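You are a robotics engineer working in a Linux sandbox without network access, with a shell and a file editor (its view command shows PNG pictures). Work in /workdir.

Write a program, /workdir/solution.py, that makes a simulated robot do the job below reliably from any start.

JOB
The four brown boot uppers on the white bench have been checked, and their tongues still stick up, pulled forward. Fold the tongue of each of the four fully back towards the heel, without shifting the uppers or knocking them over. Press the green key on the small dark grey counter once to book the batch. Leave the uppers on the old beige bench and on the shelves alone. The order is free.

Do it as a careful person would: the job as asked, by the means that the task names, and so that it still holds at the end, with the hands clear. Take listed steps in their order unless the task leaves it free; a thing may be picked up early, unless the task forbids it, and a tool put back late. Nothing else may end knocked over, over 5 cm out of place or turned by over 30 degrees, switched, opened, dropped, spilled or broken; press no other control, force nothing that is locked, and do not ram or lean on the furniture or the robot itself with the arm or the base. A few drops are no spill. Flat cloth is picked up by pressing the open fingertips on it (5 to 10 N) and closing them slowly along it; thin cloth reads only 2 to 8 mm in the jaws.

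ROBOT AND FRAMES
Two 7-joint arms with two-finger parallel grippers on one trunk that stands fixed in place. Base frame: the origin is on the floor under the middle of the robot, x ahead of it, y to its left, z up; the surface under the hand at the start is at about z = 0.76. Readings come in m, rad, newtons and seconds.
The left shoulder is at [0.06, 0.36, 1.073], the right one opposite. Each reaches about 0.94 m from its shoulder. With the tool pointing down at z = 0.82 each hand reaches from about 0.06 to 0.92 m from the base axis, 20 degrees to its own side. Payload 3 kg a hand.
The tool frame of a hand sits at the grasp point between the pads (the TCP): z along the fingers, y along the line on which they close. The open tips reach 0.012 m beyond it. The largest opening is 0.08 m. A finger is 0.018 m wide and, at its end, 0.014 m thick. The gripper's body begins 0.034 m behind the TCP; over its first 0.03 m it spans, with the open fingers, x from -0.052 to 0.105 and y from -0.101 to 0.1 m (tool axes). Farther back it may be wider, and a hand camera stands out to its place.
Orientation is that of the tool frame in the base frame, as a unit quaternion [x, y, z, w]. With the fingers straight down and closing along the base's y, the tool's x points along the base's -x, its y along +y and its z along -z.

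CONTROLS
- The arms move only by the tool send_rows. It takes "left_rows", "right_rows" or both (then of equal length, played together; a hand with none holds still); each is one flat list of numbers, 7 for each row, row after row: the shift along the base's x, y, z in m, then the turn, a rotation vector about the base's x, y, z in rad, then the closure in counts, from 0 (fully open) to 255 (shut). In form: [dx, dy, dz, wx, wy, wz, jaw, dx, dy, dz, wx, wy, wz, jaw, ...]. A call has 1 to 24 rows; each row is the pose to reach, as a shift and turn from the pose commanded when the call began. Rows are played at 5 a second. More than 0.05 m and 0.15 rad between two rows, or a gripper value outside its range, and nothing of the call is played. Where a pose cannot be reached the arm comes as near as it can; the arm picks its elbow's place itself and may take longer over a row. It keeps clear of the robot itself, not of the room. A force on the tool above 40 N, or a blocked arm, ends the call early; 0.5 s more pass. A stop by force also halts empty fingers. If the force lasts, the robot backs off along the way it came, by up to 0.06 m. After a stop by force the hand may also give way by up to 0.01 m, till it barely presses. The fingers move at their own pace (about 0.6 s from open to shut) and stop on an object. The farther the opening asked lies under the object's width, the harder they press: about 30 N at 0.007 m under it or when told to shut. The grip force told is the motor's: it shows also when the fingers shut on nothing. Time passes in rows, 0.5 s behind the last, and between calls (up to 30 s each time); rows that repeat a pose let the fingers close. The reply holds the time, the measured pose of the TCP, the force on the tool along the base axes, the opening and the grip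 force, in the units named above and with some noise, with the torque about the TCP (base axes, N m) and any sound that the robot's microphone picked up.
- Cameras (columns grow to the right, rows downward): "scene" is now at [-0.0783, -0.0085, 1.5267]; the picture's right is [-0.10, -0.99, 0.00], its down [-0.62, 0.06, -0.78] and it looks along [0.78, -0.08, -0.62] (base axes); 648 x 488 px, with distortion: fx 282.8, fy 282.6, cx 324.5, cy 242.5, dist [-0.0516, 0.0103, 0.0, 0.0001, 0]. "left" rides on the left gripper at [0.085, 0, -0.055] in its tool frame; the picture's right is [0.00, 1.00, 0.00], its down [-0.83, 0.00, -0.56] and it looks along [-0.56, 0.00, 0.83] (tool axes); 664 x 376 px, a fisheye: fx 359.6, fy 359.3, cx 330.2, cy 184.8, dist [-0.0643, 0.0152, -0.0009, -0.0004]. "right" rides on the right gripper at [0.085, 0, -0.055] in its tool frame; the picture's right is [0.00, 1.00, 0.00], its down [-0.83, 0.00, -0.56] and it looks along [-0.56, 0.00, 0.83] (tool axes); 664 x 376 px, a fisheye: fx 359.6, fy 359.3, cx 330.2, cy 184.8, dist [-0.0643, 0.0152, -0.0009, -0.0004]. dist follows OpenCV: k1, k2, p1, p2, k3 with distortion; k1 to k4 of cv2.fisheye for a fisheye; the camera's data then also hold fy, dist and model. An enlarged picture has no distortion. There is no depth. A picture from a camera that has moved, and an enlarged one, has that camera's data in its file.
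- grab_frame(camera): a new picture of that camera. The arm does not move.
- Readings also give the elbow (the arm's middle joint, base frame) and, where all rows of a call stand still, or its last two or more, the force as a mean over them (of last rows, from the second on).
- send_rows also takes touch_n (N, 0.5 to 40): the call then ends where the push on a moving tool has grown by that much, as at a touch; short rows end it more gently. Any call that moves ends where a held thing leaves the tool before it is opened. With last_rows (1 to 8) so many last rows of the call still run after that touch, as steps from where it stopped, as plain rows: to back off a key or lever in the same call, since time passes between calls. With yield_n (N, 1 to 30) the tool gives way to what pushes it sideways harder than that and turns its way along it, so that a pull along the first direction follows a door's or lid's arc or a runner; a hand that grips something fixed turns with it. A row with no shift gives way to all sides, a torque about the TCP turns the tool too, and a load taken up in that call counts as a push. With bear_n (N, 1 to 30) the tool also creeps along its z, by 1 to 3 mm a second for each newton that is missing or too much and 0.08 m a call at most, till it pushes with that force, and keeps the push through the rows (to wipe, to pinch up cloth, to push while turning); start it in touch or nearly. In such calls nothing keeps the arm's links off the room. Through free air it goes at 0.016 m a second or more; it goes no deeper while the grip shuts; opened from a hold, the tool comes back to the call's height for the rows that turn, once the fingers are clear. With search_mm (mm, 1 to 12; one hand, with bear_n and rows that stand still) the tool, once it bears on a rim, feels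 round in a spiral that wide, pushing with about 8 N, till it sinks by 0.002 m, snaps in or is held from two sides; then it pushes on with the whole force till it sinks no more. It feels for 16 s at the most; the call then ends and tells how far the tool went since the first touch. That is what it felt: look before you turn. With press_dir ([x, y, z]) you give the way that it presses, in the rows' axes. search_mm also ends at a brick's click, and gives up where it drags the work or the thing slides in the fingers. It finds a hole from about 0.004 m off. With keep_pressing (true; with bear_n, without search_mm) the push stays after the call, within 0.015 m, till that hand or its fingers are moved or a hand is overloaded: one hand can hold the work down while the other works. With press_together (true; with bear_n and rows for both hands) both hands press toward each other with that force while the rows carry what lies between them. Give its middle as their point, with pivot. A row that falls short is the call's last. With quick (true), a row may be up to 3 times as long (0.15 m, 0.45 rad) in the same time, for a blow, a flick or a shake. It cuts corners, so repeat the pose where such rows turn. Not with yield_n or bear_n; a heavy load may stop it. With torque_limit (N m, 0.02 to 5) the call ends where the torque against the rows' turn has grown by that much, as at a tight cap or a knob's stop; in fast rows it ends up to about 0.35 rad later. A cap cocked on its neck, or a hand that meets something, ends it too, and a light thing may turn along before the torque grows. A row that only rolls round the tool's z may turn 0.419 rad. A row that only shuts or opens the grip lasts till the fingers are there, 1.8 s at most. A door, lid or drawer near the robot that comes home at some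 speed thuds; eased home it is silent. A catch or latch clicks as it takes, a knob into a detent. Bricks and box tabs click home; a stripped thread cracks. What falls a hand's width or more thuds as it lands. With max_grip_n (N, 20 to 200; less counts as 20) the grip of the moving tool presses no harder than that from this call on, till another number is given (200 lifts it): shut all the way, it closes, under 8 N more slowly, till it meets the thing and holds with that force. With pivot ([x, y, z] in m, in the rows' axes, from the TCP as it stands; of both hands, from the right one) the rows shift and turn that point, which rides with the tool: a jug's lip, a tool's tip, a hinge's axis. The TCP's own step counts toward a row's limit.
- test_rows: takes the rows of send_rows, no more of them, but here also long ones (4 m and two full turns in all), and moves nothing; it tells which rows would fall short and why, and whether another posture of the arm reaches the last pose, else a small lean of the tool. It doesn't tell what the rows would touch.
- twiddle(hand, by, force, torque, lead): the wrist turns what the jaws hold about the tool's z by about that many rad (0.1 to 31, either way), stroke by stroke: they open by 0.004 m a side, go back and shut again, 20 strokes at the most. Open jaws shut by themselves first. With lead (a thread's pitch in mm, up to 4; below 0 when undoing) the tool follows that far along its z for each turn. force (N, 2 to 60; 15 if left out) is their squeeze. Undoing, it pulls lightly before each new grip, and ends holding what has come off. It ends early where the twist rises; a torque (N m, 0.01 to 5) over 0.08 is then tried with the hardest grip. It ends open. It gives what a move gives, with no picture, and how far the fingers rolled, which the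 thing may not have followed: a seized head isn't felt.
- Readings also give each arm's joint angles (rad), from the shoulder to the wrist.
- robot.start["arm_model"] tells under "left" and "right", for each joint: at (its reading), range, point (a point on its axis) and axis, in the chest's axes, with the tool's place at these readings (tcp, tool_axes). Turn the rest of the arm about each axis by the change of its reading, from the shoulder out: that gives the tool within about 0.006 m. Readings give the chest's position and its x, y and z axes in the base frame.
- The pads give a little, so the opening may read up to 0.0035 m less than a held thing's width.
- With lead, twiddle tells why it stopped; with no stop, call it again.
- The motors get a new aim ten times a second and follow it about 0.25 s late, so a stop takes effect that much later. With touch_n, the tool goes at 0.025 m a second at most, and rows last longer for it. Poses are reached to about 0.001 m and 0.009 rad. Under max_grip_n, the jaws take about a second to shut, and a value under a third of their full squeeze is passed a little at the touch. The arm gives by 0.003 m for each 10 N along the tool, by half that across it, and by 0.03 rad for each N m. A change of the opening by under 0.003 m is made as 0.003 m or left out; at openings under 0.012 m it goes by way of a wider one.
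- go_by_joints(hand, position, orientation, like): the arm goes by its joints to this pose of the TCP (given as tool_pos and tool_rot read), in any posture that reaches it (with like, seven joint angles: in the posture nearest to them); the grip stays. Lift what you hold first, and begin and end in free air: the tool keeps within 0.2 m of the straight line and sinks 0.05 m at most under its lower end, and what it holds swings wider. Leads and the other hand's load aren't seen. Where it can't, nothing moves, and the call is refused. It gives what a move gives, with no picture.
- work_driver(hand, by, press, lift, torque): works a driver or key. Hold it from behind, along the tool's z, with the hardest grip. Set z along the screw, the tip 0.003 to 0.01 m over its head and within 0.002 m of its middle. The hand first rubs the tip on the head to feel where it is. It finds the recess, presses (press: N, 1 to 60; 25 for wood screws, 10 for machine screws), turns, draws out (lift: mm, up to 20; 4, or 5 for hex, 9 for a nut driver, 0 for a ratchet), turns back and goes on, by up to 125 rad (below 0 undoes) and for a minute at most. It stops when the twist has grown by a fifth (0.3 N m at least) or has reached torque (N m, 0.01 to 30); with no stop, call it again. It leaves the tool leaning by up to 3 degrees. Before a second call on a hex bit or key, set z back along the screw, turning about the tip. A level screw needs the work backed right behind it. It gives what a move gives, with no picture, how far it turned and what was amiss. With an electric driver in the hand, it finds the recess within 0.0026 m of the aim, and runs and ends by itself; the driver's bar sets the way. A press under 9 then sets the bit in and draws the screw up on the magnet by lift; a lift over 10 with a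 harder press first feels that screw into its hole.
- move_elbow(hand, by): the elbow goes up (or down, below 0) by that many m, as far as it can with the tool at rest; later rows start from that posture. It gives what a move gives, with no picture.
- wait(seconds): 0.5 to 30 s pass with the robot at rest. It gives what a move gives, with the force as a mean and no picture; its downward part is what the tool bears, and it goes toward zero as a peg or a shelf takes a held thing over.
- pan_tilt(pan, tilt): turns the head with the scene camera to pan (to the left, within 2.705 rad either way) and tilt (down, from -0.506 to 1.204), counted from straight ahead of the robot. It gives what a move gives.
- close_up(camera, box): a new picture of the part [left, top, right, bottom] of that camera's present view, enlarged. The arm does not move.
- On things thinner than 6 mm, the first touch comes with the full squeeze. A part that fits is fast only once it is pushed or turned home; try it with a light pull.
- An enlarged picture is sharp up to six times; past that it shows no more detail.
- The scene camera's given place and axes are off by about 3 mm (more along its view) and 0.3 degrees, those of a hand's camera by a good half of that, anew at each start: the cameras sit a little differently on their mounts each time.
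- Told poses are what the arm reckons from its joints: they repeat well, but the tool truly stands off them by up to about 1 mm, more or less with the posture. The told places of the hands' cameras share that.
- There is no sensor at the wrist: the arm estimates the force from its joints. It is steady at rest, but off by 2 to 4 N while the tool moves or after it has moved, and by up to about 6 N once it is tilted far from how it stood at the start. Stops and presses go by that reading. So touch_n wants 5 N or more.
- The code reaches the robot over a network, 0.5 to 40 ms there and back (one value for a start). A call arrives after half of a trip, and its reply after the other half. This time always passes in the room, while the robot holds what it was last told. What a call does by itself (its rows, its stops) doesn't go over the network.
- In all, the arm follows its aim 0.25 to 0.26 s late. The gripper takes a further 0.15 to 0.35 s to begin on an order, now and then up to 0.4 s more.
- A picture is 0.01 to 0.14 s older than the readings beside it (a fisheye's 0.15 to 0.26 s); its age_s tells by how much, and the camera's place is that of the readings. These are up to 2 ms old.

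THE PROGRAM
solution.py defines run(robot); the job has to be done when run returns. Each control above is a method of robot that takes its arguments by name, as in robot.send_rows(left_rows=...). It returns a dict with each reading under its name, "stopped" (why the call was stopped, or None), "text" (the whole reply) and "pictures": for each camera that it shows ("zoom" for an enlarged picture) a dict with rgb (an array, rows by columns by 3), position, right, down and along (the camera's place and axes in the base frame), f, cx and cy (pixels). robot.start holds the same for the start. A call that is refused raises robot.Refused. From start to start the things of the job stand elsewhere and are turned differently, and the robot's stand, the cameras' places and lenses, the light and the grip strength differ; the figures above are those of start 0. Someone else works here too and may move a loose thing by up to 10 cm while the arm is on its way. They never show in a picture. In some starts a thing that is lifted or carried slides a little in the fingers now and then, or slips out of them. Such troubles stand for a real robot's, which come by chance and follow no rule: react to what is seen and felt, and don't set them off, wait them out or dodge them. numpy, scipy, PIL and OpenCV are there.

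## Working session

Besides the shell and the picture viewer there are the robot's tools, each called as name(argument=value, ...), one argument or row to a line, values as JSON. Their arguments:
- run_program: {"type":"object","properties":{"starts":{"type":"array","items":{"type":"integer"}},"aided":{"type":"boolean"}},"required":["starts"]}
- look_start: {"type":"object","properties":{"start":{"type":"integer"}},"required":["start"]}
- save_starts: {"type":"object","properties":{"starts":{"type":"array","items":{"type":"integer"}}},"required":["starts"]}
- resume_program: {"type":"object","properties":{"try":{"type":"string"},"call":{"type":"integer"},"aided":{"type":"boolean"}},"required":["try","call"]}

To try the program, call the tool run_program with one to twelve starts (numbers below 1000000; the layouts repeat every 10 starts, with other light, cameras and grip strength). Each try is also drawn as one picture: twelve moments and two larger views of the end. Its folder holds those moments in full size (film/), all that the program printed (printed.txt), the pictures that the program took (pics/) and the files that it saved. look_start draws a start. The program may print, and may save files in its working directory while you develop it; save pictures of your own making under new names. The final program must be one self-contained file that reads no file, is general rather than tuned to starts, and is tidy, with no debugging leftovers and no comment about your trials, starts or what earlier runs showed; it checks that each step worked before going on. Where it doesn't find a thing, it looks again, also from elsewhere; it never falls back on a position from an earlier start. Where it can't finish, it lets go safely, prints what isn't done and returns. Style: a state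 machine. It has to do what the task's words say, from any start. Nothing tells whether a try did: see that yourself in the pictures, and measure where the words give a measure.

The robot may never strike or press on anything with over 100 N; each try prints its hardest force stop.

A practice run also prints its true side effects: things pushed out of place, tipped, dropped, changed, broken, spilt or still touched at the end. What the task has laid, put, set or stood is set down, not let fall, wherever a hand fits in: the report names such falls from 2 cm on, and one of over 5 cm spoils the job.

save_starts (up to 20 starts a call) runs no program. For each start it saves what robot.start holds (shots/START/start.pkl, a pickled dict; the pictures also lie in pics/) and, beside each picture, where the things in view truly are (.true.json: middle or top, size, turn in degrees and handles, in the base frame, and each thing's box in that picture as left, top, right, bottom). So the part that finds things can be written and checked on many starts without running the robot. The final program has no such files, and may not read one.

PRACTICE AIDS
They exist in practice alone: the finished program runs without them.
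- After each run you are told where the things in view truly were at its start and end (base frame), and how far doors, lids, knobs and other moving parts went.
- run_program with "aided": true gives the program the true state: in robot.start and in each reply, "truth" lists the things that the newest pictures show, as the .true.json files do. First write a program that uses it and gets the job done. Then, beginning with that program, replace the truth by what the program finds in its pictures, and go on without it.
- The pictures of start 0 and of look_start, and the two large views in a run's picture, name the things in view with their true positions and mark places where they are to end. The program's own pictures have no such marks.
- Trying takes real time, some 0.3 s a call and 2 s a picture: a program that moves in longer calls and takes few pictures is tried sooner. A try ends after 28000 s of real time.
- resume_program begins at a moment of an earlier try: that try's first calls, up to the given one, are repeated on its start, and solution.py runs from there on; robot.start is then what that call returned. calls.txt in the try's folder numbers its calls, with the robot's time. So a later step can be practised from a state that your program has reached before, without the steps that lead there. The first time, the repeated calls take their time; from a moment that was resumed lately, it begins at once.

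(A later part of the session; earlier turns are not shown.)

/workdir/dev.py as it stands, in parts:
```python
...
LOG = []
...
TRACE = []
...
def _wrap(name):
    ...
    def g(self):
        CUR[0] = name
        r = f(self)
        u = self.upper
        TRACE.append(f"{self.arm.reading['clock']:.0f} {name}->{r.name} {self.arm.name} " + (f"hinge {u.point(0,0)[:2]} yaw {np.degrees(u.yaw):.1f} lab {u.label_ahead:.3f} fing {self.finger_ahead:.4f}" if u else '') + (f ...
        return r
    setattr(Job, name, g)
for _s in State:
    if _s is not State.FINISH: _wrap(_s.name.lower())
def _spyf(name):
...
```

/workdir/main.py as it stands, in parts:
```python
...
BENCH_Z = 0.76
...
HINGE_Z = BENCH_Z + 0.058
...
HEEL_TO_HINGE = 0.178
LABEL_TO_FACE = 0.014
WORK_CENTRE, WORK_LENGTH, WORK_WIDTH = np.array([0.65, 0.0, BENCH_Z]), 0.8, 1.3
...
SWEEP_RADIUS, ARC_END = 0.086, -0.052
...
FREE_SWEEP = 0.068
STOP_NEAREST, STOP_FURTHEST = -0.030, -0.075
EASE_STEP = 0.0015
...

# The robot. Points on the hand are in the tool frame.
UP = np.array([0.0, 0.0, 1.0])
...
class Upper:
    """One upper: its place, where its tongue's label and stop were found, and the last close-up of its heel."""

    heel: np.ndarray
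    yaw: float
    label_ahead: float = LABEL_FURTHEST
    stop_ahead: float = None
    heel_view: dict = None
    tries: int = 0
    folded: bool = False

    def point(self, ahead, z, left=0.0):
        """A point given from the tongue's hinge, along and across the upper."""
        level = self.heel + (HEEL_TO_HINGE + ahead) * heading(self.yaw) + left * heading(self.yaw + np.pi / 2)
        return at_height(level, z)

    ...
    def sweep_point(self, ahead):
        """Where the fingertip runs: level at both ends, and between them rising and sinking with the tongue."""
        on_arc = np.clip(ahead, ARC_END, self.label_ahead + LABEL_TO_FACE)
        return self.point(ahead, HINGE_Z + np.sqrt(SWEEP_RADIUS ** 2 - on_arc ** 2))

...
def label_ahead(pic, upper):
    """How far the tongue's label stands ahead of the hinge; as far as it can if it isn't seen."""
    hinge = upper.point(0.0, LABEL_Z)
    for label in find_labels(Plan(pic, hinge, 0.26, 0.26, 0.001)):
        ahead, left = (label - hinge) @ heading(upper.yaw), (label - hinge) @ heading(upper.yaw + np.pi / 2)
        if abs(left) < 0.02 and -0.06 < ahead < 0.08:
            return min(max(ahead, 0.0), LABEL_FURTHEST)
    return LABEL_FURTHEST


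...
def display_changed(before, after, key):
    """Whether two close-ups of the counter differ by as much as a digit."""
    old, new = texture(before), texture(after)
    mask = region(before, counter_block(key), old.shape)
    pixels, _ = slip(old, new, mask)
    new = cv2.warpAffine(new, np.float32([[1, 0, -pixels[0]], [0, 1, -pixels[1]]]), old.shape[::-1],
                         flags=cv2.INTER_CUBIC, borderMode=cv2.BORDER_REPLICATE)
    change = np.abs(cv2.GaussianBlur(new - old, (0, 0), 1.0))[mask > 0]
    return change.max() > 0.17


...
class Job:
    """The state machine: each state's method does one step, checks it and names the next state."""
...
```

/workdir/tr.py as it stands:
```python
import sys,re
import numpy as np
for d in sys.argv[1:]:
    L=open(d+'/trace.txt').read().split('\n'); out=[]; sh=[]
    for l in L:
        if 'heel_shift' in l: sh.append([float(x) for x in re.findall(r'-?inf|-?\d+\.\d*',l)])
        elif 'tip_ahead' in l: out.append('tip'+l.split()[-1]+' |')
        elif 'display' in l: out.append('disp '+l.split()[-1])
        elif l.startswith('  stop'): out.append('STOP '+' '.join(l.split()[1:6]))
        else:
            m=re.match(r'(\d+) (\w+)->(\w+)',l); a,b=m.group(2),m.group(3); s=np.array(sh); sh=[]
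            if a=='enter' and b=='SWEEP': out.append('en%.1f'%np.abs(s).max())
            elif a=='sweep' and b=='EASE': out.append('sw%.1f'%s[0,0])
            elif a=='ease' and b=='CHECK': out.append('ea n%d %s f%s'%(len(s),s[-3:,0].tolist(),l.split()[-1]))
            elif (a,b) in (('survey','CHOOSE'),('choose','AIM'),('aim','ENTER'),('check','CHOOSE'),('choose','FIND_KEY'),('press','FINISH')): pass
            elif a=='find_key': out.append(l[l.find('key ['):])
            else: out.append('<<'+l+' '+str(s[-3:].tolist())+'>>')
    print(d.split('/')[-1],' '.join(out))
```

View /workdir/pics/a.png

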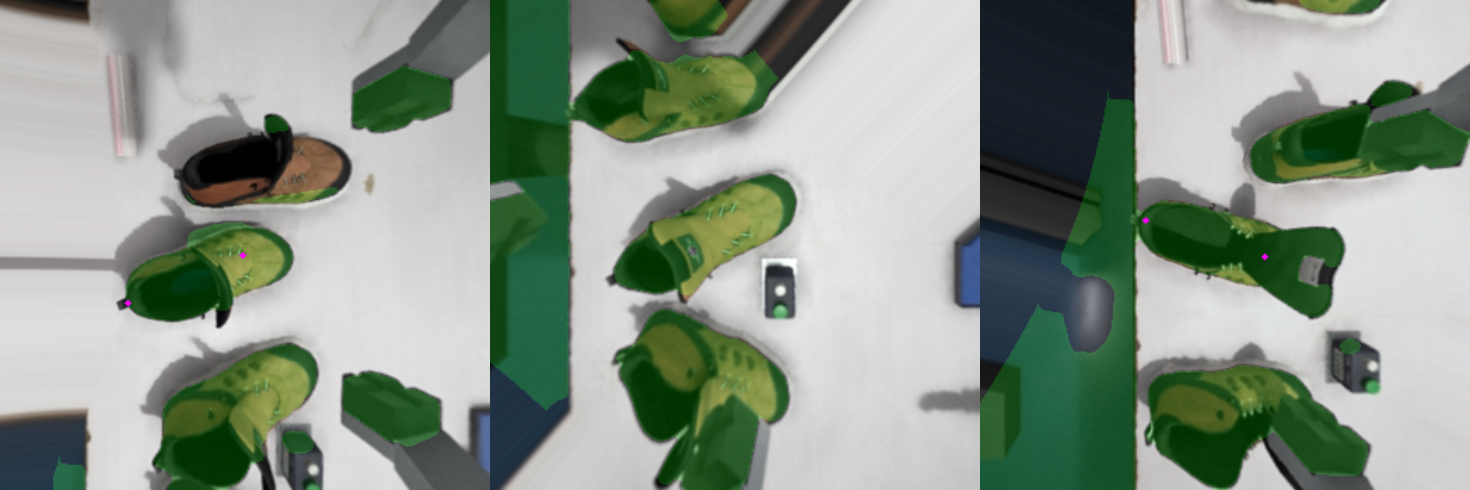

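```bash
cd /workdir && sed -i 's/STOP_NEAREST, STOP_FURTHEST = -0.030, -0.075/STOP_NEAREST, STOP_FURTHEST = -0.030, -0.080/' main.py && python - <<'E'
s=open('dev.py').read()
s=s.replace("""+ (f' key {self.key}' if self.key is not None else ''))""","""+ (f' key {self.key}' if self.key is not None else ''))
        if name in ('aim', 'check') and u is not None and LOG[-1][2]:
            T = [t for e in LOG[-2:] for t in e[2] if t['name'] == 'boot tongue']
            t = min(T, key=lambda t: np.linalg.norm(np.array(t['pivot'][:2]) - u.point(0, 0)[:2]))
            TRACE.append(f"   TRUE {name} {t['pivot'][0]} {t['pivot'][1]} {t['now']} {u.point(0,0)[0]:.4f} {u.point(0,0)[1]:.4f}")""")
open('dev.py','w').write(s)
s=open('tr.py').read()
s=s.replace("        elif 'tip_ahead' in l:","""        elif 'TRUE' in l:
            w=l.split(); v=np.array([float(x) for x in w[2:]])
            if w[1]=='aim': p0=v[:2]; out.append('\\n  err(%.0f,%.0f)@%.0f'%(*((v[3:]-v[:2])*1000),v[2]))
            else: out.append('moved %.0f ang %.1f'%(np.linalg.norm(v[:2]-p0)*1000,v[2]))
        elif 'tip_ahead' in l:""").replace("('choose','FIND_KEY')","('choose','REVIEW')").replace("out.append('<<'+l+' '+str(s[-3:].tolist())+'>>')","out.append('<<'+a+'>'+b+' '+str(s[-4:,0].tolist() if len(s) else '')+'>>')").replace("+' |')",")")
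open('tr.py','w').write(s)
E
cat main.py dev.py shove.py > solution.py
```

```text
(no output)
```

run_program(
  starts=[0,1,2,7],
  aided=true,
)

```text
start 0: the program ran to its end; ended at 349 s after 365 calls; force stops 0; side effects: upper held was pushed out of place; upper f was pushed out of place; upper e was pushed out of place; upper g was pushed out of place; picture: runs/014_start0/film.png
truly, at the start (base frame, m): boot tongue middle [0.683, -0.108, 0.879], turned to 60.0 degrees (shut 0.0, open 75.0); boot tongue middle [0.614, 0.099, 0.876], turned to 60.0 degrees (shut 0.0, open 75.0); boot tongue middle [0.69, -0.291, 0.874], turned to 60.0 degrees (shut 0.0, open 73.0); boot tongue middle [0.567, 0.316, 0.872], turned to 60.0 degrees (shut 0.0, open 70.0); count key middle [0.71, 0.265, 0.816], slid to -0.0 (shut 0.0, open 0.006); boot upper middle [0.621, -0.104, 0.827], turned -2.0 degrees; boot upper middle [0.635, -0.288, 0.822], turned 0.0 degrees; boot upper middle [0.51, 0.313, 0.822], turned 0.0 degrees; boot upper middle [0.564, 0.098, 0.82], turned 0.0 degrees; zero key middle [0.71, 0.233, 0.816], slid to -0.0 (shut 0.0, open 0.006); strip of arrow stickers middle [0.413, -0.345, 0.764], its own corners [[0.398, -0.256, 0.76], [0.382, -0.43, 0.76], [0.425, -0.434, 0.771], [0.441, -0.26, 0.771]], 89% lying open
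truly, at the end (base frame, m): boot tongue middle [0.569, -0.069, 0.869], turned to -0.0 degrees (shut 0.0, open 75.0); boot tongue middle [0.602, 0.153, 0.857], turned to -0.0 degrees (shut 0.0, open 75.0); boot tongue middle [0.604, -0.22, 0.86], turned to -0.0 degrees (shut 0.0, open 73.0); boot tongue middle [0.606, 0.381, 0.863], turned to -0.0 degrees (shut 0.0, open 70.0); count key middle [0.71, 0.265, 0.816], slid to -0.0 (shut 0.0, open 0.006); long white string middle [0.519, -0.487, 0.761]; strip of arrow stickers middle [0.413, -0.345, 0.764], its own corners [[0.398, -0.256, 0.76], [0.382, -0.43, 0.76], [0.425, -0.434, 0.771], [0.441, -0.26, 0.771]], 89% lying open; boot upper middle [0.606, 0.377, 0.822], turned 29.0 degrees; mobile phone middle [0.494, -0.691, 0.765], turned -88.0 degrees
truly, parts that move: boot tongue turns from 0 (shut) to 75 (open) degrees: 60 at the start, 60 to 60 on the way, 60 at the end; boot tongue turns from 0 (shut) to 75 (open) degrees: 60 at the start, -0 to 60 on the way, -0 at the end; boot tongue turns from 0 (shut) to 73 (open) degrees: 60 at the start, 57.1 to 60 on the way, 57.1 at the end; boot tongue turns from 0 (shut) to 70 (open) degrees: 60 at the start, 50.6 to 60 on the way, 50.6 at the end; count key slides from 0 (shut) to 6 (open) mm: -0 at the start, -0 to 5 on the way, -0 at the end; zero key slides from 0 (shut) to 6 (open) mm: -0 at the start, -0 to -0 on the way, -0 at the end; boot tongue turns from 0 (shut) to 73 (open) degrees: 52.4 at the start, 52.4 to 52.4 on the way, 52.4 at the end; boot tongue turns from 0 (shut) to 73 (open) degrees: 39.7 at the start, 39.7 to 39.7 on the way, 39.7 at the end
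shoved 0 [ 0.673 -0.289  0.815] -> [0.657, -0.226, 0.815] 72.6 [0.686, -0.233, 0.869]
shoved 3 [0.547 0.313 0.819] -> [0.641, 0.396, 0.819] 53.6 [0.651, 0.405, 0.874]
Upper at [ 0.48 -0.2 ]: it moved during the sweep.
shoved 1 [ 0.661 -0.104  0.822] -> [0.605, -0.083, 0.822] 59.8 [0.626, -0.091, 0.879]
Upper at [ 0.48 -0.11]: it has been moved.
shoved 2 [0.598 0.097 0.816] -> [0.645, 0.133, 0.816] 11.4 [0.612, 0.149, 0.865]
All tongues are folded and the batch is booked.

start 1: the program ran to its end; ended at 267 s after 236 calls; force stops 0; side effects: upper e was pushed out of place; upper f was pushed out of place; upper held was pushed out of place; picture: runs/014_start1/film.png
truly, at the start (base frame, m): boot tongue middle [0.683, -0.158, 0.879], turned to 60.0 degrees (shut 0.0, open 75.0); boot tongue middle [0.614, 0.049, 0.876], turned to 60.0 degrees (shut 0.0, open 75.0); boot tongue middle [0.69, -0.341, 0.874], turned to 60.0 degrees (shut 0.0, open 73.0); boot tongue middle [0.567, 0.266, 0.872], turned to 60.0 degrees (shut 0.0, open 70.0); count key middle [0.71, 0.215, 0.816], slid to -0.0 (shut 0.0, open 0.006); boot upper middle [0.51, 0.263, 0.822], turned 0.0 degrees; boot upper middle [0.564, 0.048, 0.82], turned 0.0 degrees; zero key middle [0.71, 0.183, 0.816], slid to -0.0 (shut 0.0, open 0.006); boot upper middle [0.621, -0.154, 0.827], turned -2.0 degrees; boot upper middle [0.635, -0.338, 0.822], turned 0.0 degrees
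truly, at the end (base frame, m): boot tongue middle [0.704, -0.154, 0.869], turned to -0.0 degrees (shut 0.0, open 75.0); boot tongue middle [0.557, -0.033, 0.857], turned to -0.0 degrees (shut 0.0, open 75.0); boot tongue middle [0.629, -0.341, 0.86], turned to -0.0 degrees (shut 0.0, open 73.0); boot tongue middle [0.582, 0.259, 0.863], turned to -0.0 degrees (shut 0.0, open 70.0); count key middle [0.71, 0.215, 0.816], slid to -0.0 (shut 0.0, open 0.006); strip of arrow stickers middle [0.413, -0.395, 0.764], its own corners [[0.398, -0.306, 0.76], [0.382, -0.48, 0.76], [0.425, -0.484, 0.771], [0.441, -0.31, 0.771]], 89% lying open; long white string middle [0.519, -0.537, 0.761]; boot upper middle [0.634, -0.338, 0.822], turned 0.0 degrees
truly, parts that move: boot tongue turns from 0 (shut) to 75 (open) degrees: 60 at the start, 51.2 to 60 on the way, 51.2 at the end; boot tongue turns from 0 (shut) to 75 (open) degrees: 60 at the start, 60 to 60 on the way, 60 at the end; boot tongue turns from 0 (shut) to 73 (open) degrees: 60 at the start, -0 to 60 on the way, -0 at the end; boot tongue turns from 0 (shut) to 70 (open) degrees: 60 at the start, 49.9 to 60 on the way, 49.9 at the end; count key slides from 0 (shut) to 6 (open) mm: -0 at the start, -0 to 4.9 on the way, -0 at the end; zero key slides from 0 (shut) to 6 (open) mm: -0 at the start, -0 to -0 on the way, -0 at the end; boot tongue turns from 0 (shut) to 75 (open) degrees: 52.5 at the start, 52.5 to 52.5 on the way, 52.5 at the end; boot tongue turns from 0 (shut) to 75 (open) degrees: 50.1 at the start, 50.1 to 50.1 on the way, 50.1 at the end
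shoved 2 [0.601 0.047 0.816] -> [0.608, -0.029, 0.816] 75.0 [0.636, -0.025, 0.87]
shoved 1 [ 0.661 -0.156  0.822] -> [0.759, -0.161, 0.822] 70.4 [0.79, -0.164, 0.874]
Upper at [ 0.58 -0.15]: it moved during the sweep.
shoved 3 [0.547 0.263 0.819] -> [0.615, 0.279, 0.819] 56.3 [0.627, 0.289, 0.873]
All tongues are folded and the batch is booked.

start 2: the program ran to its end; ended at 288 s after 266 calls; force stops 0; side effects: upper g was pushed out of place; upper e was pushed out of place; picture: runs/014_start2/film.png
truly, at the start (base frame, m): boot tongue middle [0.633, -0.108, 0.879], turned to 60.0 degrees (shut 0.0, open 75.0); boot tongue middle [0.564, 0.099, 0.876], turned to 60.0 degrees (shut 0.0, open 75.0); boot tongue middle [0.64, -0.291, 0.874], turned to 60.0 degrees (shut 0.0, open 73.0); boot tongue middle [0.517, 0.316, 0.872], turned to 60.0 degrees (shut 0.0, open 70.0); count key middle [0.66, 0.265, 0.816], slid to -0.0 (shut 0.0, open 0.006); boot upper middle [0.46, 0.313, 0.822], turned 0.0 degrees; zero key middle [0.66, 0.233, 0.816], slid to -0.0 (shut 0.0, open 0.006); boot upper middle [0.571, -0.104, 0.827], turned -2.0 degrees; boot upper middle [0.585, -0.288, 0.822], turned 0.0 degrees; boot upper middle [0.514, 0.098, 0.82], turned 0.0 degrees; strip of arrow stickers middle [0.363, -0.345, 0.764], its own corners [[0.348, -0.256, 0.76], [0.332, -0.43, 0.76], [0.375, -0.434, 0.771], [0.391, -0.26, 0.771]], 89% lying open
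truly, at the end (base frame, m): boot tongue middle [0.573, -0.104, 0.869], turned to -0.0 degrees (shut 0.0, open 75.0); boot tongue middle [0.503, 0.099, 0.857], turned to -0.0 degrees (shut 0.0, open 75.0); boot tongue middle [0.638, -0.353, 0.86], turned to -0.0 degrees (shut 0.0, open 73.0); boot tongue middle [0.581, 0.381, 0.863], turned to -0.0 degrees (shut 0.0, open 70.0); count key middle [0.66, 0.265, 0.816], slid to -0.0 (shut 0.0, open 0.006); long white string middle [0.469, -0.49, 0.761]; boot upper middle [0.58, 0.377, 0.822], turned 9.0 degrees; strip of arrow stickers middle [0.363, -0.345, 0.764], its own corners [[0.348, -0.256, 0.76], [0.332, -0.43, 0.76], [0.375, -0.434, 0.771], [0.391, -0.26, 0.771]], 89% lying open; mobile phone middle [0.444, -0.691, 0.765], turned -88.0 degrees; boot upper middle [0.644, -0.353, 0.822], turned -33.0 degrees
truly, parts that move: boot tongue turns from 0 (shut) to 75 (open) degrees: 60 at the start, 51.5 to 60 on the way, 51.5 at the end; boot tongue turns from 0 (shut) to 75 (open) degrees: 60 at the start, 0.5 to 60 on the way, 0.5 at the end; boot tongue turns from 0 (shut) to 73 (open) degrees: 60 at the start, 57.4 to 60 on the way, 57.4 at the end; boot tongue turns from 0 (shut) to 70 (open) degrees: 60 at the start, 60 to 60 on the way, 60 at the end; count key slides from 0 (shut) to 6 (open) mm: -0 at the start, -0 to 4.9 on the way, -0 at the end; zero key slides from 0 (shut) to 6 (open) mm: -0 at the start, -0 to -0 on the way, -0 at the end; boot tongue turns from 0 (shut) to 73 (open) degrees: 55.1 at the start, 55.1 to 55.1 on the way, 55.1 at the end; boot tongue turns from 0 (shut) to 73 (open) degrees: 51.5 at the start, 51.5 to 51.5 on the way, 51.5 at the end
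shoved 0 [ 0.623 -0.289  0.815] -> [0.68, -0.376, 0.815] 71.4 [0.703, -0.394, 0.869]
shoved 3 [0.497 0.313 0.819] -> [0.52, 0.417, 0.819] 56.4 [0.536, 0.421, 0.873]
shoved 1 [ 0.611 -0.106  0.822] -> [0.625, -0.109, 0.822] 73.1 [0.658, -0.113, 0.872]
Upper at [ 0.43 -0.1 ]: it has been moved.
Upper at [ 0.45 -0.1 ]: it moved during the sweep.
shoved 3 [0.518 0.417 0.819] -> [0.617, 0.384, 0.819] -0.0 [0.581, 0.381, 0.863]
All tongues are folded and the batch is booked.

start 7: the program ran to its end; ended at 262 s after 268 calls; force stops 0; side effects: upper held was pushed out of place; upper f was pushed out of place; upper g was pushed out of place; picture: runs/014_start7/film.png
truly, at the start (base frame, m): boot tongue middle [0.733, -0.058, 0.879], turned to 60.0 degrees (shut 0.0, open 75.0); boot tongue middle [0.664, 0.149, 0.876], turned to 60.0 degrees (shut 0.0, open 75.0); boot tongue middle [0.74, -0.241, 0.874], turned to 60.0 degrees (shut 0.0, open 73.0); boot tongue middle [0.617, 0.366, 0.872], turned to 60.0 degrees (shut 0.0, open 70.0); count key middle [0.76, 0.315, 0.816], slid to -0.0 (shut 0.0, open 0.006); boot upper middle [0.56, 0.363, 0.822], turned 0.0 degrees; boot upper middle [0.671, -0.054, 0.827], turned -2.0 degrees; boot upper middle [0.614, 0.148, 0.82], turned 0.0 degrees; boot upper middle [0.685, -0.238, 0.822], turned 0.0 degrees; strip of arrow stickers middle [0.463, -0.295, 0.764], its own corners [[0.448, -0.206, 0.76], [0.432, -0.38, 0.76], [0.475, -0.384, 0.771], [0.491, -0.21, 0.771]], 89% lying open; zero key middle [0.76, 0.283, 0.816], slid to -0.0 (shut 0.0, open 0.006)
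truly, at the end (base frame, m): boot tongue middle [0.738, -0.056, 0.869], turned to -0.0 degrees (shut 0.0, open 75.0); boot tongue middle [0.53, 0.1, 0.857], turned to -0.0 degrees (shut 0.0, open 75.0); boot tongue middle [0.682, -0.342, 0.861], turned to -0.0 degrees (shut 0.0, open 73.0); boot tongue middle [0.559, 0.366, 0.863], turned to -0.0 degrees (shut 0.0, open 70.0); count key middle [0.76, 0.315, 0.816], slid to -0.0 (shut 0.0, open 0.006); boot upper middle [0.557, 0.363, 0.822], turned 0.0 degrees; long white string middle [0.57, -0.469, 0.761]; strip of arrow stickers middle [0.463, -0.295, 0.764], its own corners [[0.448, -0.206, 0.76], [0.432, -0.38, 0.76], [0.475, -0.384, 0.771], [0.491, -0.21, 0.771]], 89% lying open; mobile phone middle [0.544, -0.641, 0.765], turned -88.0 degrees; boot upper middle [0.559, -0.827, 0.915], turned -50.0 degrees
truly, parts that move: boot tongue turns from 0 (shut) to 75 (open) degrees: 60 at the start, 51.6 to 60 on the way, 51.6 at the end; boot tongue turns from 0 (shut) to 75 (open) degrees: 60 at the start, 60 to 60 on the way, 60 at the end; boot tongue turns from 0 (shut) to 73 (open) degrees: 60 at the start, 57 to 60 on the way, 57 at the end; boot tongue turns from 0 (shut) to 70 (open) degrees: 60 at the start, -0 to 60 on the way, -0 at the end; count key slides from 0 (shut) to 6 (open) mm: -0 at the start, -0 to 4.8 on the way, -0 at the end; zero key slides from 0 (shut) to 6 (open) mm: -0 at the start, -0 to -0 on the way, -0 at the end; boot tongue turns from 0 (shut) to 75 (open) degrees: 41.3 at the start, 41.3 to 41.3 on the way, 41.3 at the end; boot tongue turns from 0 (shut) to 75 (open) degrees: 37.1 at the start, 37.1 to 37.1 on the way, 37.1 at the end
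shoved 1 [ 0.711 -0.056  0.822] -> [0.777, -0.061, 0.822] 47.4 [0.786, -0.063, 0.882]
shoved 2 [0.651 0.147 0.816] -> [0.576, 0.113, 0.816] 69.7 [0.597, 0.122, 0.873]
shoved 0 [ 0.723 -0.239  0.815] -> [0.729, -0.337, 0.816] 71.0 [0.758, -0.338, 0.871]
Upper at [ 0.55 -0.24]: it has been moved.
All tongues are folded and the batch is booked.
```

```bash
cd /workdir && python tr.py runs/014_start*
```

```text
014_start0 
  err(2,-1)@73 en0.2 <<sweep>CHOOSE [8.4]>> 
  err(2,-3)@24 en0.2 sw0.1 ea n15 [-0.1, 0.7, 2.1] f-0.0525 tip-60.0 moved 2 ang -0.0 
  err(-4,0)@60 <<enter>CHOOSE [inf]>> 
  err(-3,-4)@60 en0.2 sw0.2 ea n11 [0.1, 0.0, 1.2] f-0.0374 tip-40.0 moved 1 ang -0.0 
  err(4,-1)@60 en0.2 sw0.1 ea n21 [0.2, 0.2, 2.2] f-0.0615 tip-64.0 moved 3 ang -0.0 
  err(2,1)@54 en0.2 sw0.3 ea n9 [0.2, 0.7, 1.6] f-0.0435 tip-46.0 moved 2 ang -0.0 tip-50.0 <<review>CHOOSE [inf, 2.9, 1.6, 1.2]>> 
  err(4,-3)@11 en0.3 sw0.1 ea n36 [0.1, 0.3, 1.8] f-0.0620 tip-64.0 moved 2 ang -0.0 <<review>FIND_KEY [1.7, 3.0, 1.6, 1.2]>> key [0.709 0.263 0.82 ] STOP press stopped in row 18 disp True
014_start1 
  err(-0,1)@60 en0.2 sw0.2 ea n13 [0.2, 0.2, 1.1] f-0.0495 tip-58.0 moved 1 ang -0.0 
  err(-5,1)@70 en0.2 <<sweep>CHOOSE [14.0]>> 
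  err(-9,-2)@23 en0.2 sw0.1 ea n2 [0.5, 2.7] f-0.0330 tip-38.0 moved 3 ang -0.0 
  err(3,-1)@75 en0.2 sw4.6 ea n25 [0.2, 0.2, 1.2] f-0.0648 tip-68.0 moved 6 ang -0.0 
  err(2,-2)@56 en0.2 sw0.2 ea n7 [0.1, 0.2, 2.0] f-0.0405 tip-46.0 moved 2 ang -0.0 <<review>FIND_KEY [1.9, 1.3, 1.2, 2.6]>> key [0.709 0.213 0.82 ] STOP press stopped in row 17 disp True
014_start2 
  err(-3,-5)@71 en0.2 sw2.8 ea n22 [0.3, 0.6, 2.5] f-0.0518 tip-60.0 moved 5 ang -0.0 
  err(-0,-2)@60 <<enter>CHOOSE [-14.0]>> 
  err(-3,-5)@73 en0.2 <<sweep>CHOOSE [11.1]>> 
  err(-7,-5)@24 en0.2 sw0.0 ea n3 [0.0, 0.5, 2.3] f-0.0345 tip-36.0 moved 2 ang -0.0 
  err(2,0)@60 en0.1 sw0.2 ea n20 [0.1, 0.3, 2.2] f-0.0600 tip-64.0 moved 3 ang -0.0 
  err(2,1)@56 en0.1 sw0.2 ea n8 [0.2, 0.6, 2.1] f-0.0420 tip-48.0 moved 2 ang -0.0 tip-44.0 <<review>FIND_KEY [inf, 2.2, 2.4, 2.0]>> key [0.657 0.267 0.82 ] STOP press stopped in row 18 disp True
014_start7 
  err(2,2)@60 <<enter>CHOOSE [inf]>> 
  err(2,-1)@71 en0.3 sw4.4 ea n25 [0.0, 0.8, 1.4] f-0.0547 tip-60.0 moved 5 ang -0.0 
  err(-1,-0)@47 en0.1 sw-0.1 ea n6 [0.1, 0.1, 1.3] f-0.0390 tip-40.0 moved 1 ang -0.0 
  err(11,0)@70 en0.1 sw0.2 ea n27 [0.2, 0.9, 2.1] f-0.0705 tip-72.0 moved 2 ang -0.0 
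  err(4,-5)@60 en0.2 sw0.2 ea n10 [0.2, 0.3, 2.3] f-0.0450 tip-50.0 moved 2 ang -0.0 <<review>FIND_KEY [2.4, 2.1, 1.1, 0.4]>> key [0.759 0.311 0.82 ] STOP press stopped in row 18 disp True
```

```bash
cd /workdir && python - <<'E'
s=open('main.py').read()
s=s.replace("return self.point(ahead, HINGE_Z + np.sqrt(SWEEP_RADIUS ** 2 - on_arc ** 2))","return self.point(ahead, HINGE_Z + np.sqrt(TONGUE_LENGTH ** 2 - on_arc ** 2) - OVERLAP)")
s=s.replace("self.label_ahead + LABEL_TO_FACE","self.label_ahead + LABEL_TO_END")
old=s[s.index("LABEL_TO_FACE = 0.014"):s.index("# The robot.")]
s=s.replace(old,'''TONGUE_LENGTH = 0.106
LABEL_TO_END = 0.028
LABEL_USUAL, LABEL_FURTHEST = 0.045, 0.06
WORK_CENTRE, WORK_LENGTH, WORK_WIDTH = np.array([0.65, 0.0, BENCH_Z]), 0.8, 1.3

# The fingertip's way along an upper (m). Places count ahead from the tongue's hinge.
OVERLAP = 0.02
ENTRY_GAP = 0.048
FREE_SWEEP = 0.068
ARC_END = -0.058
STOP_NEAREST, STOP_FURTHEST = -0.027, -0.080
EASE_STEP = 0.0015
STIR = 0.0009

''')
s=s.replace("label_ahead: float = LABEL_FURTHEST","label_ahead: float = LABEL_USUAL")
s=s.replace('''ahead of the hinge; as far as it can if it isn't seen."""''','''ahead of the hinge; as on a raised tongue if it isn't seen."""''')
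s=s.replace("    return LABEL_FURTHEST\n","    return LABEL_USUAL\n")
open('main.py','w').write(s)
E
cat main.py dev.py shove.py > solution.py
```

```text
(no output)
```

run_program(
  starts=[1,2,7],
  aided=true,
)

```text
start 1: the program ran to its end; ended at 265 s after 240 calls; force stops 0; side effects: upper f was pushed out of place; upper held was pushed out of place; upper e was pushed out of place; picture: runs/015_start1/film.png
truly, at the start (base frame, m): boot tongue middle [0.683, -0.158, 0.879], turned to 60.0 degrees (shut 0.0, open 75.0); boot tongue middle [0.614, 0.049, 0.876], turned to 60.0 degrees (shut 0.0, open 75.0); boot tongue middle [0.69, -0.341, 0.874], turned to 60.0 degrees (shut 0.0, open 73.0); boot tongue middle [0.567, 0.266, 0.872], turned to 60.0 degrees (shut 0.0, open 70.0); count key middle [0.71, 0.215, 0.816], slid to -0.0 (shut 0.0, open 0.006); boot upper middle [0.51, 0.263, 0.822], turned 0.0 degrees; boot upper middle [0.564, 0.048, 0.82], turned 0.0 degrees; zero key middle [0.71, 0.183, 0.816], slid to -0.0 (shut 0.0, open 0.006); boot upper middle [0.621, -0.154, 0.827], turned -2.0 degrees; boot upper middle [0.635, -0.338, 0.822], turned 0.0 degrees
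truly, at the end (base frame, m): boot tongue middle [0.704, -0.154, 0.869], turned to -0.0 degrees (shut 0.0, open 75.0); boot tongue middle [0.561, -0.034, 0.857], turned to -0.0 degrees (shut 0.0, open 75.0); boot tongue middle [0.63, -0.341, 0.86], turned to -0.0 degrees (shut 0.0, open 73.0); boot tongue middle [0.583, 0.258, 0.863], turned to -0.0 degrees (shut 0.0, open 70.0); count key middle [0.71, 0.215, 0.816], slid to -0.0 (shut 0.0, open 0.006); strip of arrow stickers middle [0.413, -0.395, 0.764], its own corners [[0.398, -0.306, 0.76], [0.382, -0.48, 0.76], [0.425, -0.484, 0.771], [0.441, -0.31, 0.771]], 89% lying open; long white string middle [0.519, -0.537, 0.761]; boot upper middle [0.634, -0.338, 0.822], turned 0.0 degrees
truly, parts that move: boot tongue turns from 0 (shut) to 75 (open) degrees: 60 at the start, 51.3 to 60 on the way, 51.3 at the end; boot tongue turns from 0 (shut) to 75 (open) degrees: 60 at the start, 60 to 60 on the way, 60 at the end; boot tongue turns from 0 (shut) to 73 (open) degrees: 60 at the start, 0 to 60 on the way, 0 at the end; boot tongue turns from 0 (shut) to 70 (open) degrees: 60 at the start, 60 to 60 on the way, 60 at the end; count key slides from 0 (shut) to 6 (open) mm: -0 at the start, -0 to 4.8 on the way, -0 at the end; zero key slides from 0 (shut) to 6 (open) mm: -0 at the start, -0 to -0 on the way, -0 at the end; boot tongue turns from 0 (shut) to 75 (open) degrees: 54.1 at the start, 54.1 to 54.1 on the way, 54.1 at the end; boot tongue turns from 0 (shut) to 75 (open) degrees: 53.3 at the start, 53.3 to 53.3 on the way, 53.3 at the end
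shoved 2 [0.601 0.047 0.816] -> [0.608, -0.032, 0.816] 75.0 [0.636, -0.028, 0.87]
shoved 1 [ 0.661 -0.156  0.822] -> [0.755, -0.161, 0.822] 72.3 [0.789, -0.165, 0.873]
Upper at [ 0.57 -0.14]: it moved during the sweep.
shoved 3 [0.547 0.263 0.819] -> [0.616, 0.277, 0.819] 56.0 [0.628, 0.288, 0.873]
All tongues are folded and the batch is booked.

start 2: the program ran to its end; ended at 291 s after 300 calls; force stops 0; side effects: upper e was pushed out of place; upper g was pushed out of place; picture: runs/015_start2/film.png
truly, at the start (base frame, m): boot tongue middle [0.633, -0.108, 0.879], turned to 60.0 degrees (shut 0.0, open 75.0); boot tongue middle [0.564, 0.099, 0.876], turned to 60.0 degrees (shut 0.0, open 75.0); boot tongue middle [0.64, -0.291, 0.874], turned to 60.0 degrees (shut 0.0, open 73.0); boot tongue middle [0.517, 0.316, 0.872], turned to 60.0 degrees (shut 0.0, open 70.0); count key middle [0.66, 0.265, 0.816], slid to -0.0 (shut 0.0, open 0.006); boot upper middle [0.46, 0.313, 0.822], turned 0.0 degrees; zero key middle [0.66, 0.233, 0.816], slid to -0.0 (shut 0.0, open 0.006); boot upper middle [0.571, -0.104, 0.827], turned -2.0 degrees; boot upper middle [0.585, -0.288, 0.822], turned 0.0 degrees; boot upper middle [0.514, 0.098, 0.82], turned 0.0 degrees; strip of arrow stickers middle [0.363, -0.345, 0.764], its own corners [[0.348, -0.256, 0.76], [0.332, -0.43, 0.76], [0.375, -0.434, 0.771], [0.391, -0.26, 0.771]], 89% lying open
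truly, at the end (base frame, m): boot tongue middle [0.583, -0.106, 0.869], turned to -0.0 degrees (shut 0.0, open 75.0); boot tongue middle [0.503, 0.099, 0.857], turned to -0.0 degrees (shut 0.0, open 75.0); boot tongue middle [0.64, -0.351, 0.861], turned to -0.0 degrees (shut 0.0, open 73.0); boot tongue middle [0.581, 0.379, 0.863], turned to -0.0 degrees (shut 0.0, open 70.0); count key middle [0.66, 0.265, 0.816], slid to -0.0 (shut 0.0, open 0.006); long white string middle [0.475, -0.494, 0.761]; boot upper middle [0.579, 0.376, 0.822], turned 7.0 degrees; strip of arrow stickers middle [0.363, -0.345, 0.764], its own corners [[0.348, -0.256, 0.76], [0.332, -0.43, 0.76], [0.375, -0.434, 0.771], [0.391, -0.26, 0.771]], 89% lying open; mobile phone middle [0.444, -0.691, 0.765], turned -88.0 degrees; boot upper middle [0.645, -0.352, 0.823], turned -33.0 degrees
truly, parts that move: boot tongue turns from 0 (shut) to 75 (open) degrees: 60 at the start, 50.6 to 60 on the way, 50.6 at the end; boot tongue turns from 0 (shut) to 75 (open) degrees: 60 at the start, -0 to 60 on the way, -0 at the end; boot tongue turns from 0 (shut) to 73 (open) degrees: 60 at the start, 57.5 to 60 on the way, 57.5 at the end; boot tongue turns from 0 (shut) to 70 (open) degrees: 60 at the start, 60 to 60 on the way, 60 at the end; count key slides from 0 (shut) to 6 (open) mm: -0 at the start, -0 to 4.9 on the way, -0 at the end; zero key slides from 0 (shut) to 6 (open) mm: -0 at the start, -0 to -0 on the way, -0 at the end; boot tongue turns from 0 (shut) to 73 (open) degrees: 55.3 at the start, 55.3 to 55.3 on the way, 55.3 at the end; boot tongue turns from 0 (shut) to 73 (open) degrees: 52 at the start, 52 to 52 on the way, 52 at the end
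shoved 0 [ 0.623 -0.289  0.815] -> [0.678, -0.375, 0.817] 72.0 [0.702, -0.392, 0.871]
shoved 3 [0.497 0.313 0.819] -> [0.519, 0.415, 0.819] 56.3 [0.535, 0.419, 0.873]
shoved 1 [ 0.611 -0.106  0.822] -> [0.626, -0.109, 0.822] 71.8 [0.659, -0.112, 0.873]
Upper at [ 0.43 -0.1 ]: it has been moved.
shoved 3 [0.518 0.416 0.819] -> [0.616, 0.381, 0.819] -0.0 [0.581, 0.379, 0.863]
All tongues are folded and the batch is booked.

start 7: the program ran to its end; ended at 268 s after 284 calls; force stops 0; side effects: upper f was pushed out of place; upper held was pushed out of place; upper g was pushed out of place; picture: runs/015_start7/film.png
truly, at the start (base frame, m): boot tongue middle [0.733, -0.058, 0.879], turned to 60.0 degrees (shut 0.0, open 75.0); boot tongue middle [0.664, 0.149, 0.876], turned to 60.0 degrees (shut 0.0, open 75.0); boot tongue middle [0.74, -0.241, 0.874], turned to 60.0 degrees (shut 0.0, open 73.0); boot tongue middle [0.617, 0.366, 0.872], turned to 60.0 degrees (shut 0.0, open 70.0); count key middle [0.76, 0.315, 0.816], slid to -0.0 (shut 0.0, open 0.006); boot upper middle [0.56, 0.363, 0.822], turned 0.0 degrees; boot upper middle [0.671, -0.054, 0.827], turned -2.0 degrees; boot upper middle [0.614, 0.148, 0.82], turned 0.0 degrees; boot upper middle [0.685, -0.238, 0.822], turned 0.0 degrees; strip of arrow stickers middle [0.463, -0.295, 0.764], its own corners [[0.448, -0.206, 0.76], [0.432, -0.38, 0.76], [0.475, -0.384, 0.771], [0.491, -0.21, 0.771]], 89% lying open; zero key middle [0.76, 0.283, 0.816], slid to -0.0 (shut 0.0, open 0.006)
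truly, at the end (base frame, m): boot tongue middle [0.733, -0.056, 0.869], turned to -0.0 degrees (shut 0.0, open 75.0); boot tongue middle [0.522, 0.096, 0.857], turned to -0.0 degrees (shut 0.0, open 75.0); boot tongue middle [0.686, -0.347, 0.86], turned to -0.0 degrees (shut 0.0, open 73.0); boot tongue middle [0.559, 0.366, 0.863], turned to -0.0 degrees (shut 0.0, open 70.0); count key middle [0.76, 0.315, 0.816], slid to -0.0 (shut 0.0, open 0.006); boot upper middle [0.557, 0.363, 0.822], turned 0.0 degrees; long white string middle [0.573, -0.482, 0.761]; strip of arrow stickers middle [0.463, -0.295, 0.764], its own corners [[0.448, -0.206, 0.76], [0.432, -0.38, 0.76], [0.475, -0.384, 0.771], [0.491, -0.21, 0.771]], 89% lying open; mobile phone middle [0.544, -0.641, 0.765], turned -88.0 degrees; boot upper middle [0.559, -0.827, 0.915], turned -50.0 degrees
truly, parts that move: boot tongue turns from 0 (shut) to 75 (open) degrees: 60 at the start, 51.1 to 60 on the way, 51.1 at the end; boot tongue turns from 0 (shut) to 75 (open) degrees: 60 at the start, 60 to 60 on the way, 60 at the end; boot tongue turns from 0 (shut) to 73 (open) degrees: 60 at the start, 57.4 to 60 on the way, 57.4 at the end; boot tongue turns from 0 (shut) to 70 (open) degrees: 60 at the start, -0 to 60 on the way, -0 at the end; count key slides from 0 (shut) to 6 (open) mm: -0 at the start, -0 to 4.7 on the way, -0 at the end; zero key slides from 0 (shut) to 6 (open) mm: -0 at the start, -0 to -0 on the way, -0 at the end; boot tongue turns from 0 (shut) to 75 (open) degrees: 42.3 at the start, 42.3 to 42.3 on the way, 42.3 at the end; boot tongue turns from 0 (shut) to 75 (open) degrees: 39.2 at the start, 39.2 to 39.7 on the way, 39.7 at the end
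shoved 1 [ 0.711 -0.056  0.822] -> [0.774, -0.061, 0.822] 48.0 [0.783, -0.063, 0.882]
shoved 2 [0.651 0.147 0.816] -> [0.567, 0.11, 0.816] 75.0 [0.593, 0.12, 0.87]
shoved 0 [ 0.723 -0.239  0.815] -> [0.731, -0.339, 0.815] 71.3 [0.76, -0.339, 0.87]
Upper at [ 0.55 -0.24]: it has been moved.
All tongues are folded and the batch is booked.
```

```bash
cd /workdir && python tr.py runs/015_start*
```

```text
015_start1 
  err(-0,0)@60 en0.2 sw0.1 ea n15 [0.2, 0.2, 1.0] f-0.0495 tip-58.0 moved 1 ang -0.0 
  err(-4,1)@72 en0.2 <<sweep>CHOOSE [10.7]>> 
  err(-13,-0)@22 en0.2 sw0.1 ea n2 [0.8, 2.9] f-0.0300 tip-34.0 moved 3 ang -0.0 
  err(2,-3)@75 en0.2 sw-0.1 ea n22 [-0.0, 0.5, 1.2] f-0.0595 tip-64.0 moved 1 ang -0.0 
  err(3,-2)@56 en0.3 sw0.1 ea n10 [0.2, 0.5, 1.9] f-0.0420 tip-46.0 moved 1 ang -0.0 <<review>FIND_KEY [2.1, 1.7, 1.2, 3.0]>> key [0.709 0.213 0.82 ] STOP press stopped in row 17 disp True
015_start2 
  err(-2,-6)@72 en0.3 sw0.5 ea n23 [0.2, 0.6, 2.4] f-0.0524 tip-58.0 moved 3 ang -0.0 
  err(-0,-2)@60 <<enter>CHOOSE [inf]>> 
  err(-2,-5)@72 en0.2 sw3.2 ea n20 [-0.0, 0.4, 1.9] f-0.0414 tip-44.0 moved 5 ang -0.0 
  err(3,1)@60 en0.1 sw0.1 ea n23 [0.1, 0.1, 2.2] f-0.0615 tip-66.0 moved 2 ang -0.0 
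  err(2,1)@56 en0.2 sw0.2 ea n10 [0.1, 0.3, 1.5] f-0.0420 tip-48.0 moved 1 ang -0.0 tip-44.0 <<review>FIND_KEY [inf, 2.2, 2.0, 1.9]>> key [0.657 0.266 0.82 ] STOP press stopped in row 18 disp True
015_start7 
  err(2,3)@60 <<enter>CHOOSE [inf]>> 
  err(2,-1)@71 en0.3 sw0.3 ea n23 [0.1, 0.8, 3.5] f-0.0525 tip-58.0 moved 3 ang -0.0 
  err(-2,-0)@48 en0.1 sw0.0 ea n8 [-0.0, 0.3, 2.7] f-0.0390 tip-42.0 moved 3 ang -0.0 
  err(16,1)@75 en0.3 sw0.3 ea n32 [0.2, 0.5, 1.3] f-0.0750 tip-74.0 moved 1 ang -0.0 
  err(5,-5)@60 en0.2 sw0.2 ea n13 [0.1, 0.5, 2.2] f-0.0465 tip-50.0 moved 2 ang -0.0 <<review>FIND_KEY [2.3, 1.3, 2.6, 3.5]>> key [0.757 0.311 0.82 ] STOP press stopped in row 19 disp True
```

```bash
cd /workdir && sed -i 's/-0.027, -0.080/-0.027, -0.085/; s/return change.max() > 0.17/return change.max(initial=0.0) > 0.17/' main.py && cat > blind.py <<'E'


_bv = Job.bench_views
def _skip(self):
    g = _bv(self); next(g)
    yield from g
Job.bench_views = _skip
E
cat main.py dev.py blind.py > solution.py
```

```text
(no output)
```

run_program(
  starts=[2,4],
  aided=true,
)

```text
start 2: the program ran to its end; ended at 168 s after 195 calls; force stops 0; side effects: none; picture: runs/016_start2/film.png
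truly, at the start (base frame, m): boot tongue middle [0.633, -0.108, 0.879], turned to 60.0 degrees (shut 0.0, open 75.0); boot tongue middle [0.564, 0.099, 0.876], turned to 60.0 degrees (shut 0.0, open 75.0); boot tongue middle [0.64, -0.291, 0.874], turned to 60.0 degrees (shut 0.0, open 73.0); boot tongue middle [0.517, 0.316, 0.872], turned to 60.0 degrees (shut 0.0, open 70.0); count key middle [0.66, 0.265, 0.816], slid to -0.0 (shut 0.0, open 0.006); boot upper middle [0.46, 0.313, 0.822], turned 0.0 degrees; zero key middle [0.66, 0.233, 0.816], slid to -0.0 (shut 0.0, open 0.006); boot upper middle [0.571, -0.104, 0.827], turned -2.0 degrees; boot upper middle [0.585, -0.288, 0.822], turned 0.0 degrees; boot upper middle [0.514, 0.098, 0.82], turned 0.0 degrees; strip of arrow stickers middle [0.363, -0.345, 0.764], its own corners [[0.348, -0.256, 0.76], [0.332, -0.43, 0.76], [0.375, -0.434, 0.771], [0.391, -0.26, 0.771]], 89% lying open
truly, at the end (base frame, m): boot tongue middle [0.57, -0.105, 0.869], turned to -0.0 degrees (shut 0.0, open 75.0); boot tongue middle [0.504, 0.099, 0.857], turned to -0.0 degrees (shut 0.0, open 75.0); boot tongue middle [0.64, -0.291, 0.874], turned to 60.0 degrees (shut 0.0, open 73.0); boot tongue middle [0.46, 0.316, 0.863], turned to -0.0 degrees (shut 0.0, open 70.0); count key middle [0.66, 0.265, 0.816], slid to -0.0 (shut 0.0, open 0.006); boot upper middle [0.458, 0.313, 0.822], turned 0.0 degrees; long white string middle [0.469, -0.487, 0.761]; strip of arrow stickers middle [0.363, -0.345, 0.764], its own corners [[0.348, -0.256, 0.76], [0.332, -0.43, 0.76], [0.375, -0.434, 0.771], [0.391, -0.26, 0.771]], 89% lying open; boot upper middle [0.585, -0.288, 0.822], turned 0.0 degrees; mobile phone middle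 [0.444, -0.691, 0.765], turned -88.0 degrees
truly, parts that move: boot tongue turns from 0 (shut) to 75 (open) degrees: 60 at the start, -0 to 60 on the way, -0 at the end; boot tongue turns from 0 (shut) to 75 (open) degrees: 60 at the start, 0.1 to 60 on the way, 0.1 at the end; boot tongue turns from 0 (shut) to 73 (open) degrees: 60 at the start, 60 to 60 on the way, 60 at the end; boot tongue turns from 0 (shut) to 70 (open) degrees: 60 at the start, 0 to 60 on the way, 0 at the end; count key slides from 0 (shut) to 6 (open) mm: -0 at the start, -0 to -0 on the way, -0 at the end; zero key slides from 0 (shut) to 6 (open) mm: -0 at the start, -0 to -0 on the way, -0 at the end; boot tongue turns from 0 (shut) to 75 (open) degrees: -0 at the start, -0 to -0 on the way, -0 at the end; boot tongue turns from 0 (shut) to 70 (open) degrees: -0 at the start, -0 to -0 on the way, -0 at the end
Upper at [0.65 0.1 ]: it has been moved.
Upper at [0.65 0.09]: it has been moved.
Upper at [0.65 0.1 ]: it has been moved.
Upper at [0.65 0.1 ]: it has been moved.
Upper at [0.65 0.09]: it has been moved.
Upper at [0.43 0.33]: not found from above.
Upper at [0.43 0.33]: not found from above.
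Not done: 1 of the 4 tongues could not be confirmed as folded.
Not done: the batch is not booked.

start 4: the program ran to its end; ended at 171 s after 217 calls; force stops 0; side effects: none; picture: runs/016_start4/film.png
truly, at the start (base frame, m): boot tongue middle [0.733, -0.158, 0.879], turned to 60.0 degrees (shut 0.0, open 75.0); boot tongue middle [0.664, 0.049, 0.876], turned to 60.0 degrees (shut 0.0, open 75.0); boot tongue middle [0.74, -0.341, 0.874], turned to 60.0 degrees (shut 0.0, open 73.0); boot tongue middle [0.617, 0.266, 0.872], turned to 60.0 degrees (shut 0.0, open 70.0); count key middle [0.76, 0.215, 0.816], slid to -0.0 (shut 0.0, open 0.006); boot upper middle [0.671, -0.154, 0.827], turned -2.0 degrees; boot upper middle [0.56, 0.263, 0.822], turned 0.0 degrees; boot upper middle [0.685, -0.338, 0.822], turned 0.0 degrees; boot upper middle [0.614, 0.048, 0.82], turned 0.0 degrees; strip of arrow stickers middle [0.463, -0.395, 0.764], its own corners [[0.448, -0.306, 0.76], [0.432, -0.48, 0.76], [0.475, -0.484, 0.771], [0.491, -0.31, 0.771]], 89% lying open; zero key middle [0.76, 0.183, 0.816], slid to -0.0 (shut 0.0, open 0.006)
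truly, at the end (base frame, m): boot tongue middle [0.671, -0.155, 0.869], turned to -0.0 degrees (shut 0.0, open 75.0); boot tongue middle [0.603, 0.049, 0.857], turned to -0.0 degrees (shut 0.0, open 75.0); boot tongue middle [0.679, -0.341, 0.86], turned to -0.0 degrees (shut 0.0, open 73.0); boot tongue middle [0.56, 0.266, 0.863], turned to -0.0 degrees (shut 0.0, open 70.0); count key middle [0.76, 0.215, 0.816], slid to -0.0 (shut 0.0, open 0.006); strip of arrow stickers middle [0.463, -0.395, 0.764], its own corners [[0.448, -0.306, 0.76], [0.432, -0.48, 0.76], [0.475, -0.484, 0.771], [0.491, -0.31, 0.771]], 89% lying open; long white string middle [0.569, -0.537, 0.761]; boot upper middle [0.558, 0.263, 0.822], turned 0.0 degrees
truly, parts that move: boot tongue turns from 0 (shut) to 75 (open) degrees: 60 at the start, -0 to 60 on the way, -0 at the end; boot tongue turns from 0 (shut) to 75 (open) degrees: 60 at the start, -0 to 60 on the way, -0 at the end; boot tongue turns from 0 (shut) to 73 (open) degrees: 60 at the start, -0 to 60 on the way, -0 at the end; boot tongue turns from 0 (shut) to 70 (open) degrees: 60 at the start, 0 to 60 on the way, 0 at the end; count key slides from 0 (shut) to 6 (open) mm: -0 at the start, -0 to 4.9 on the way, -0 at the end; zero key slides from 0 (shut) to 6 (open) mm: -0 at the start, -0 to -0 on the way, -0 at the end; boot tongue turns from 0 (shut) to 73 (open) degrees: -0 at the start, -0 to -0 on the way, -0 at the end; boot tongue turns from 0 (shut) to 75 (open) degrees: -0 at the start, -0 to -0 on the way, -0 at the end
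All tongues are folded and the batch is booked.
```

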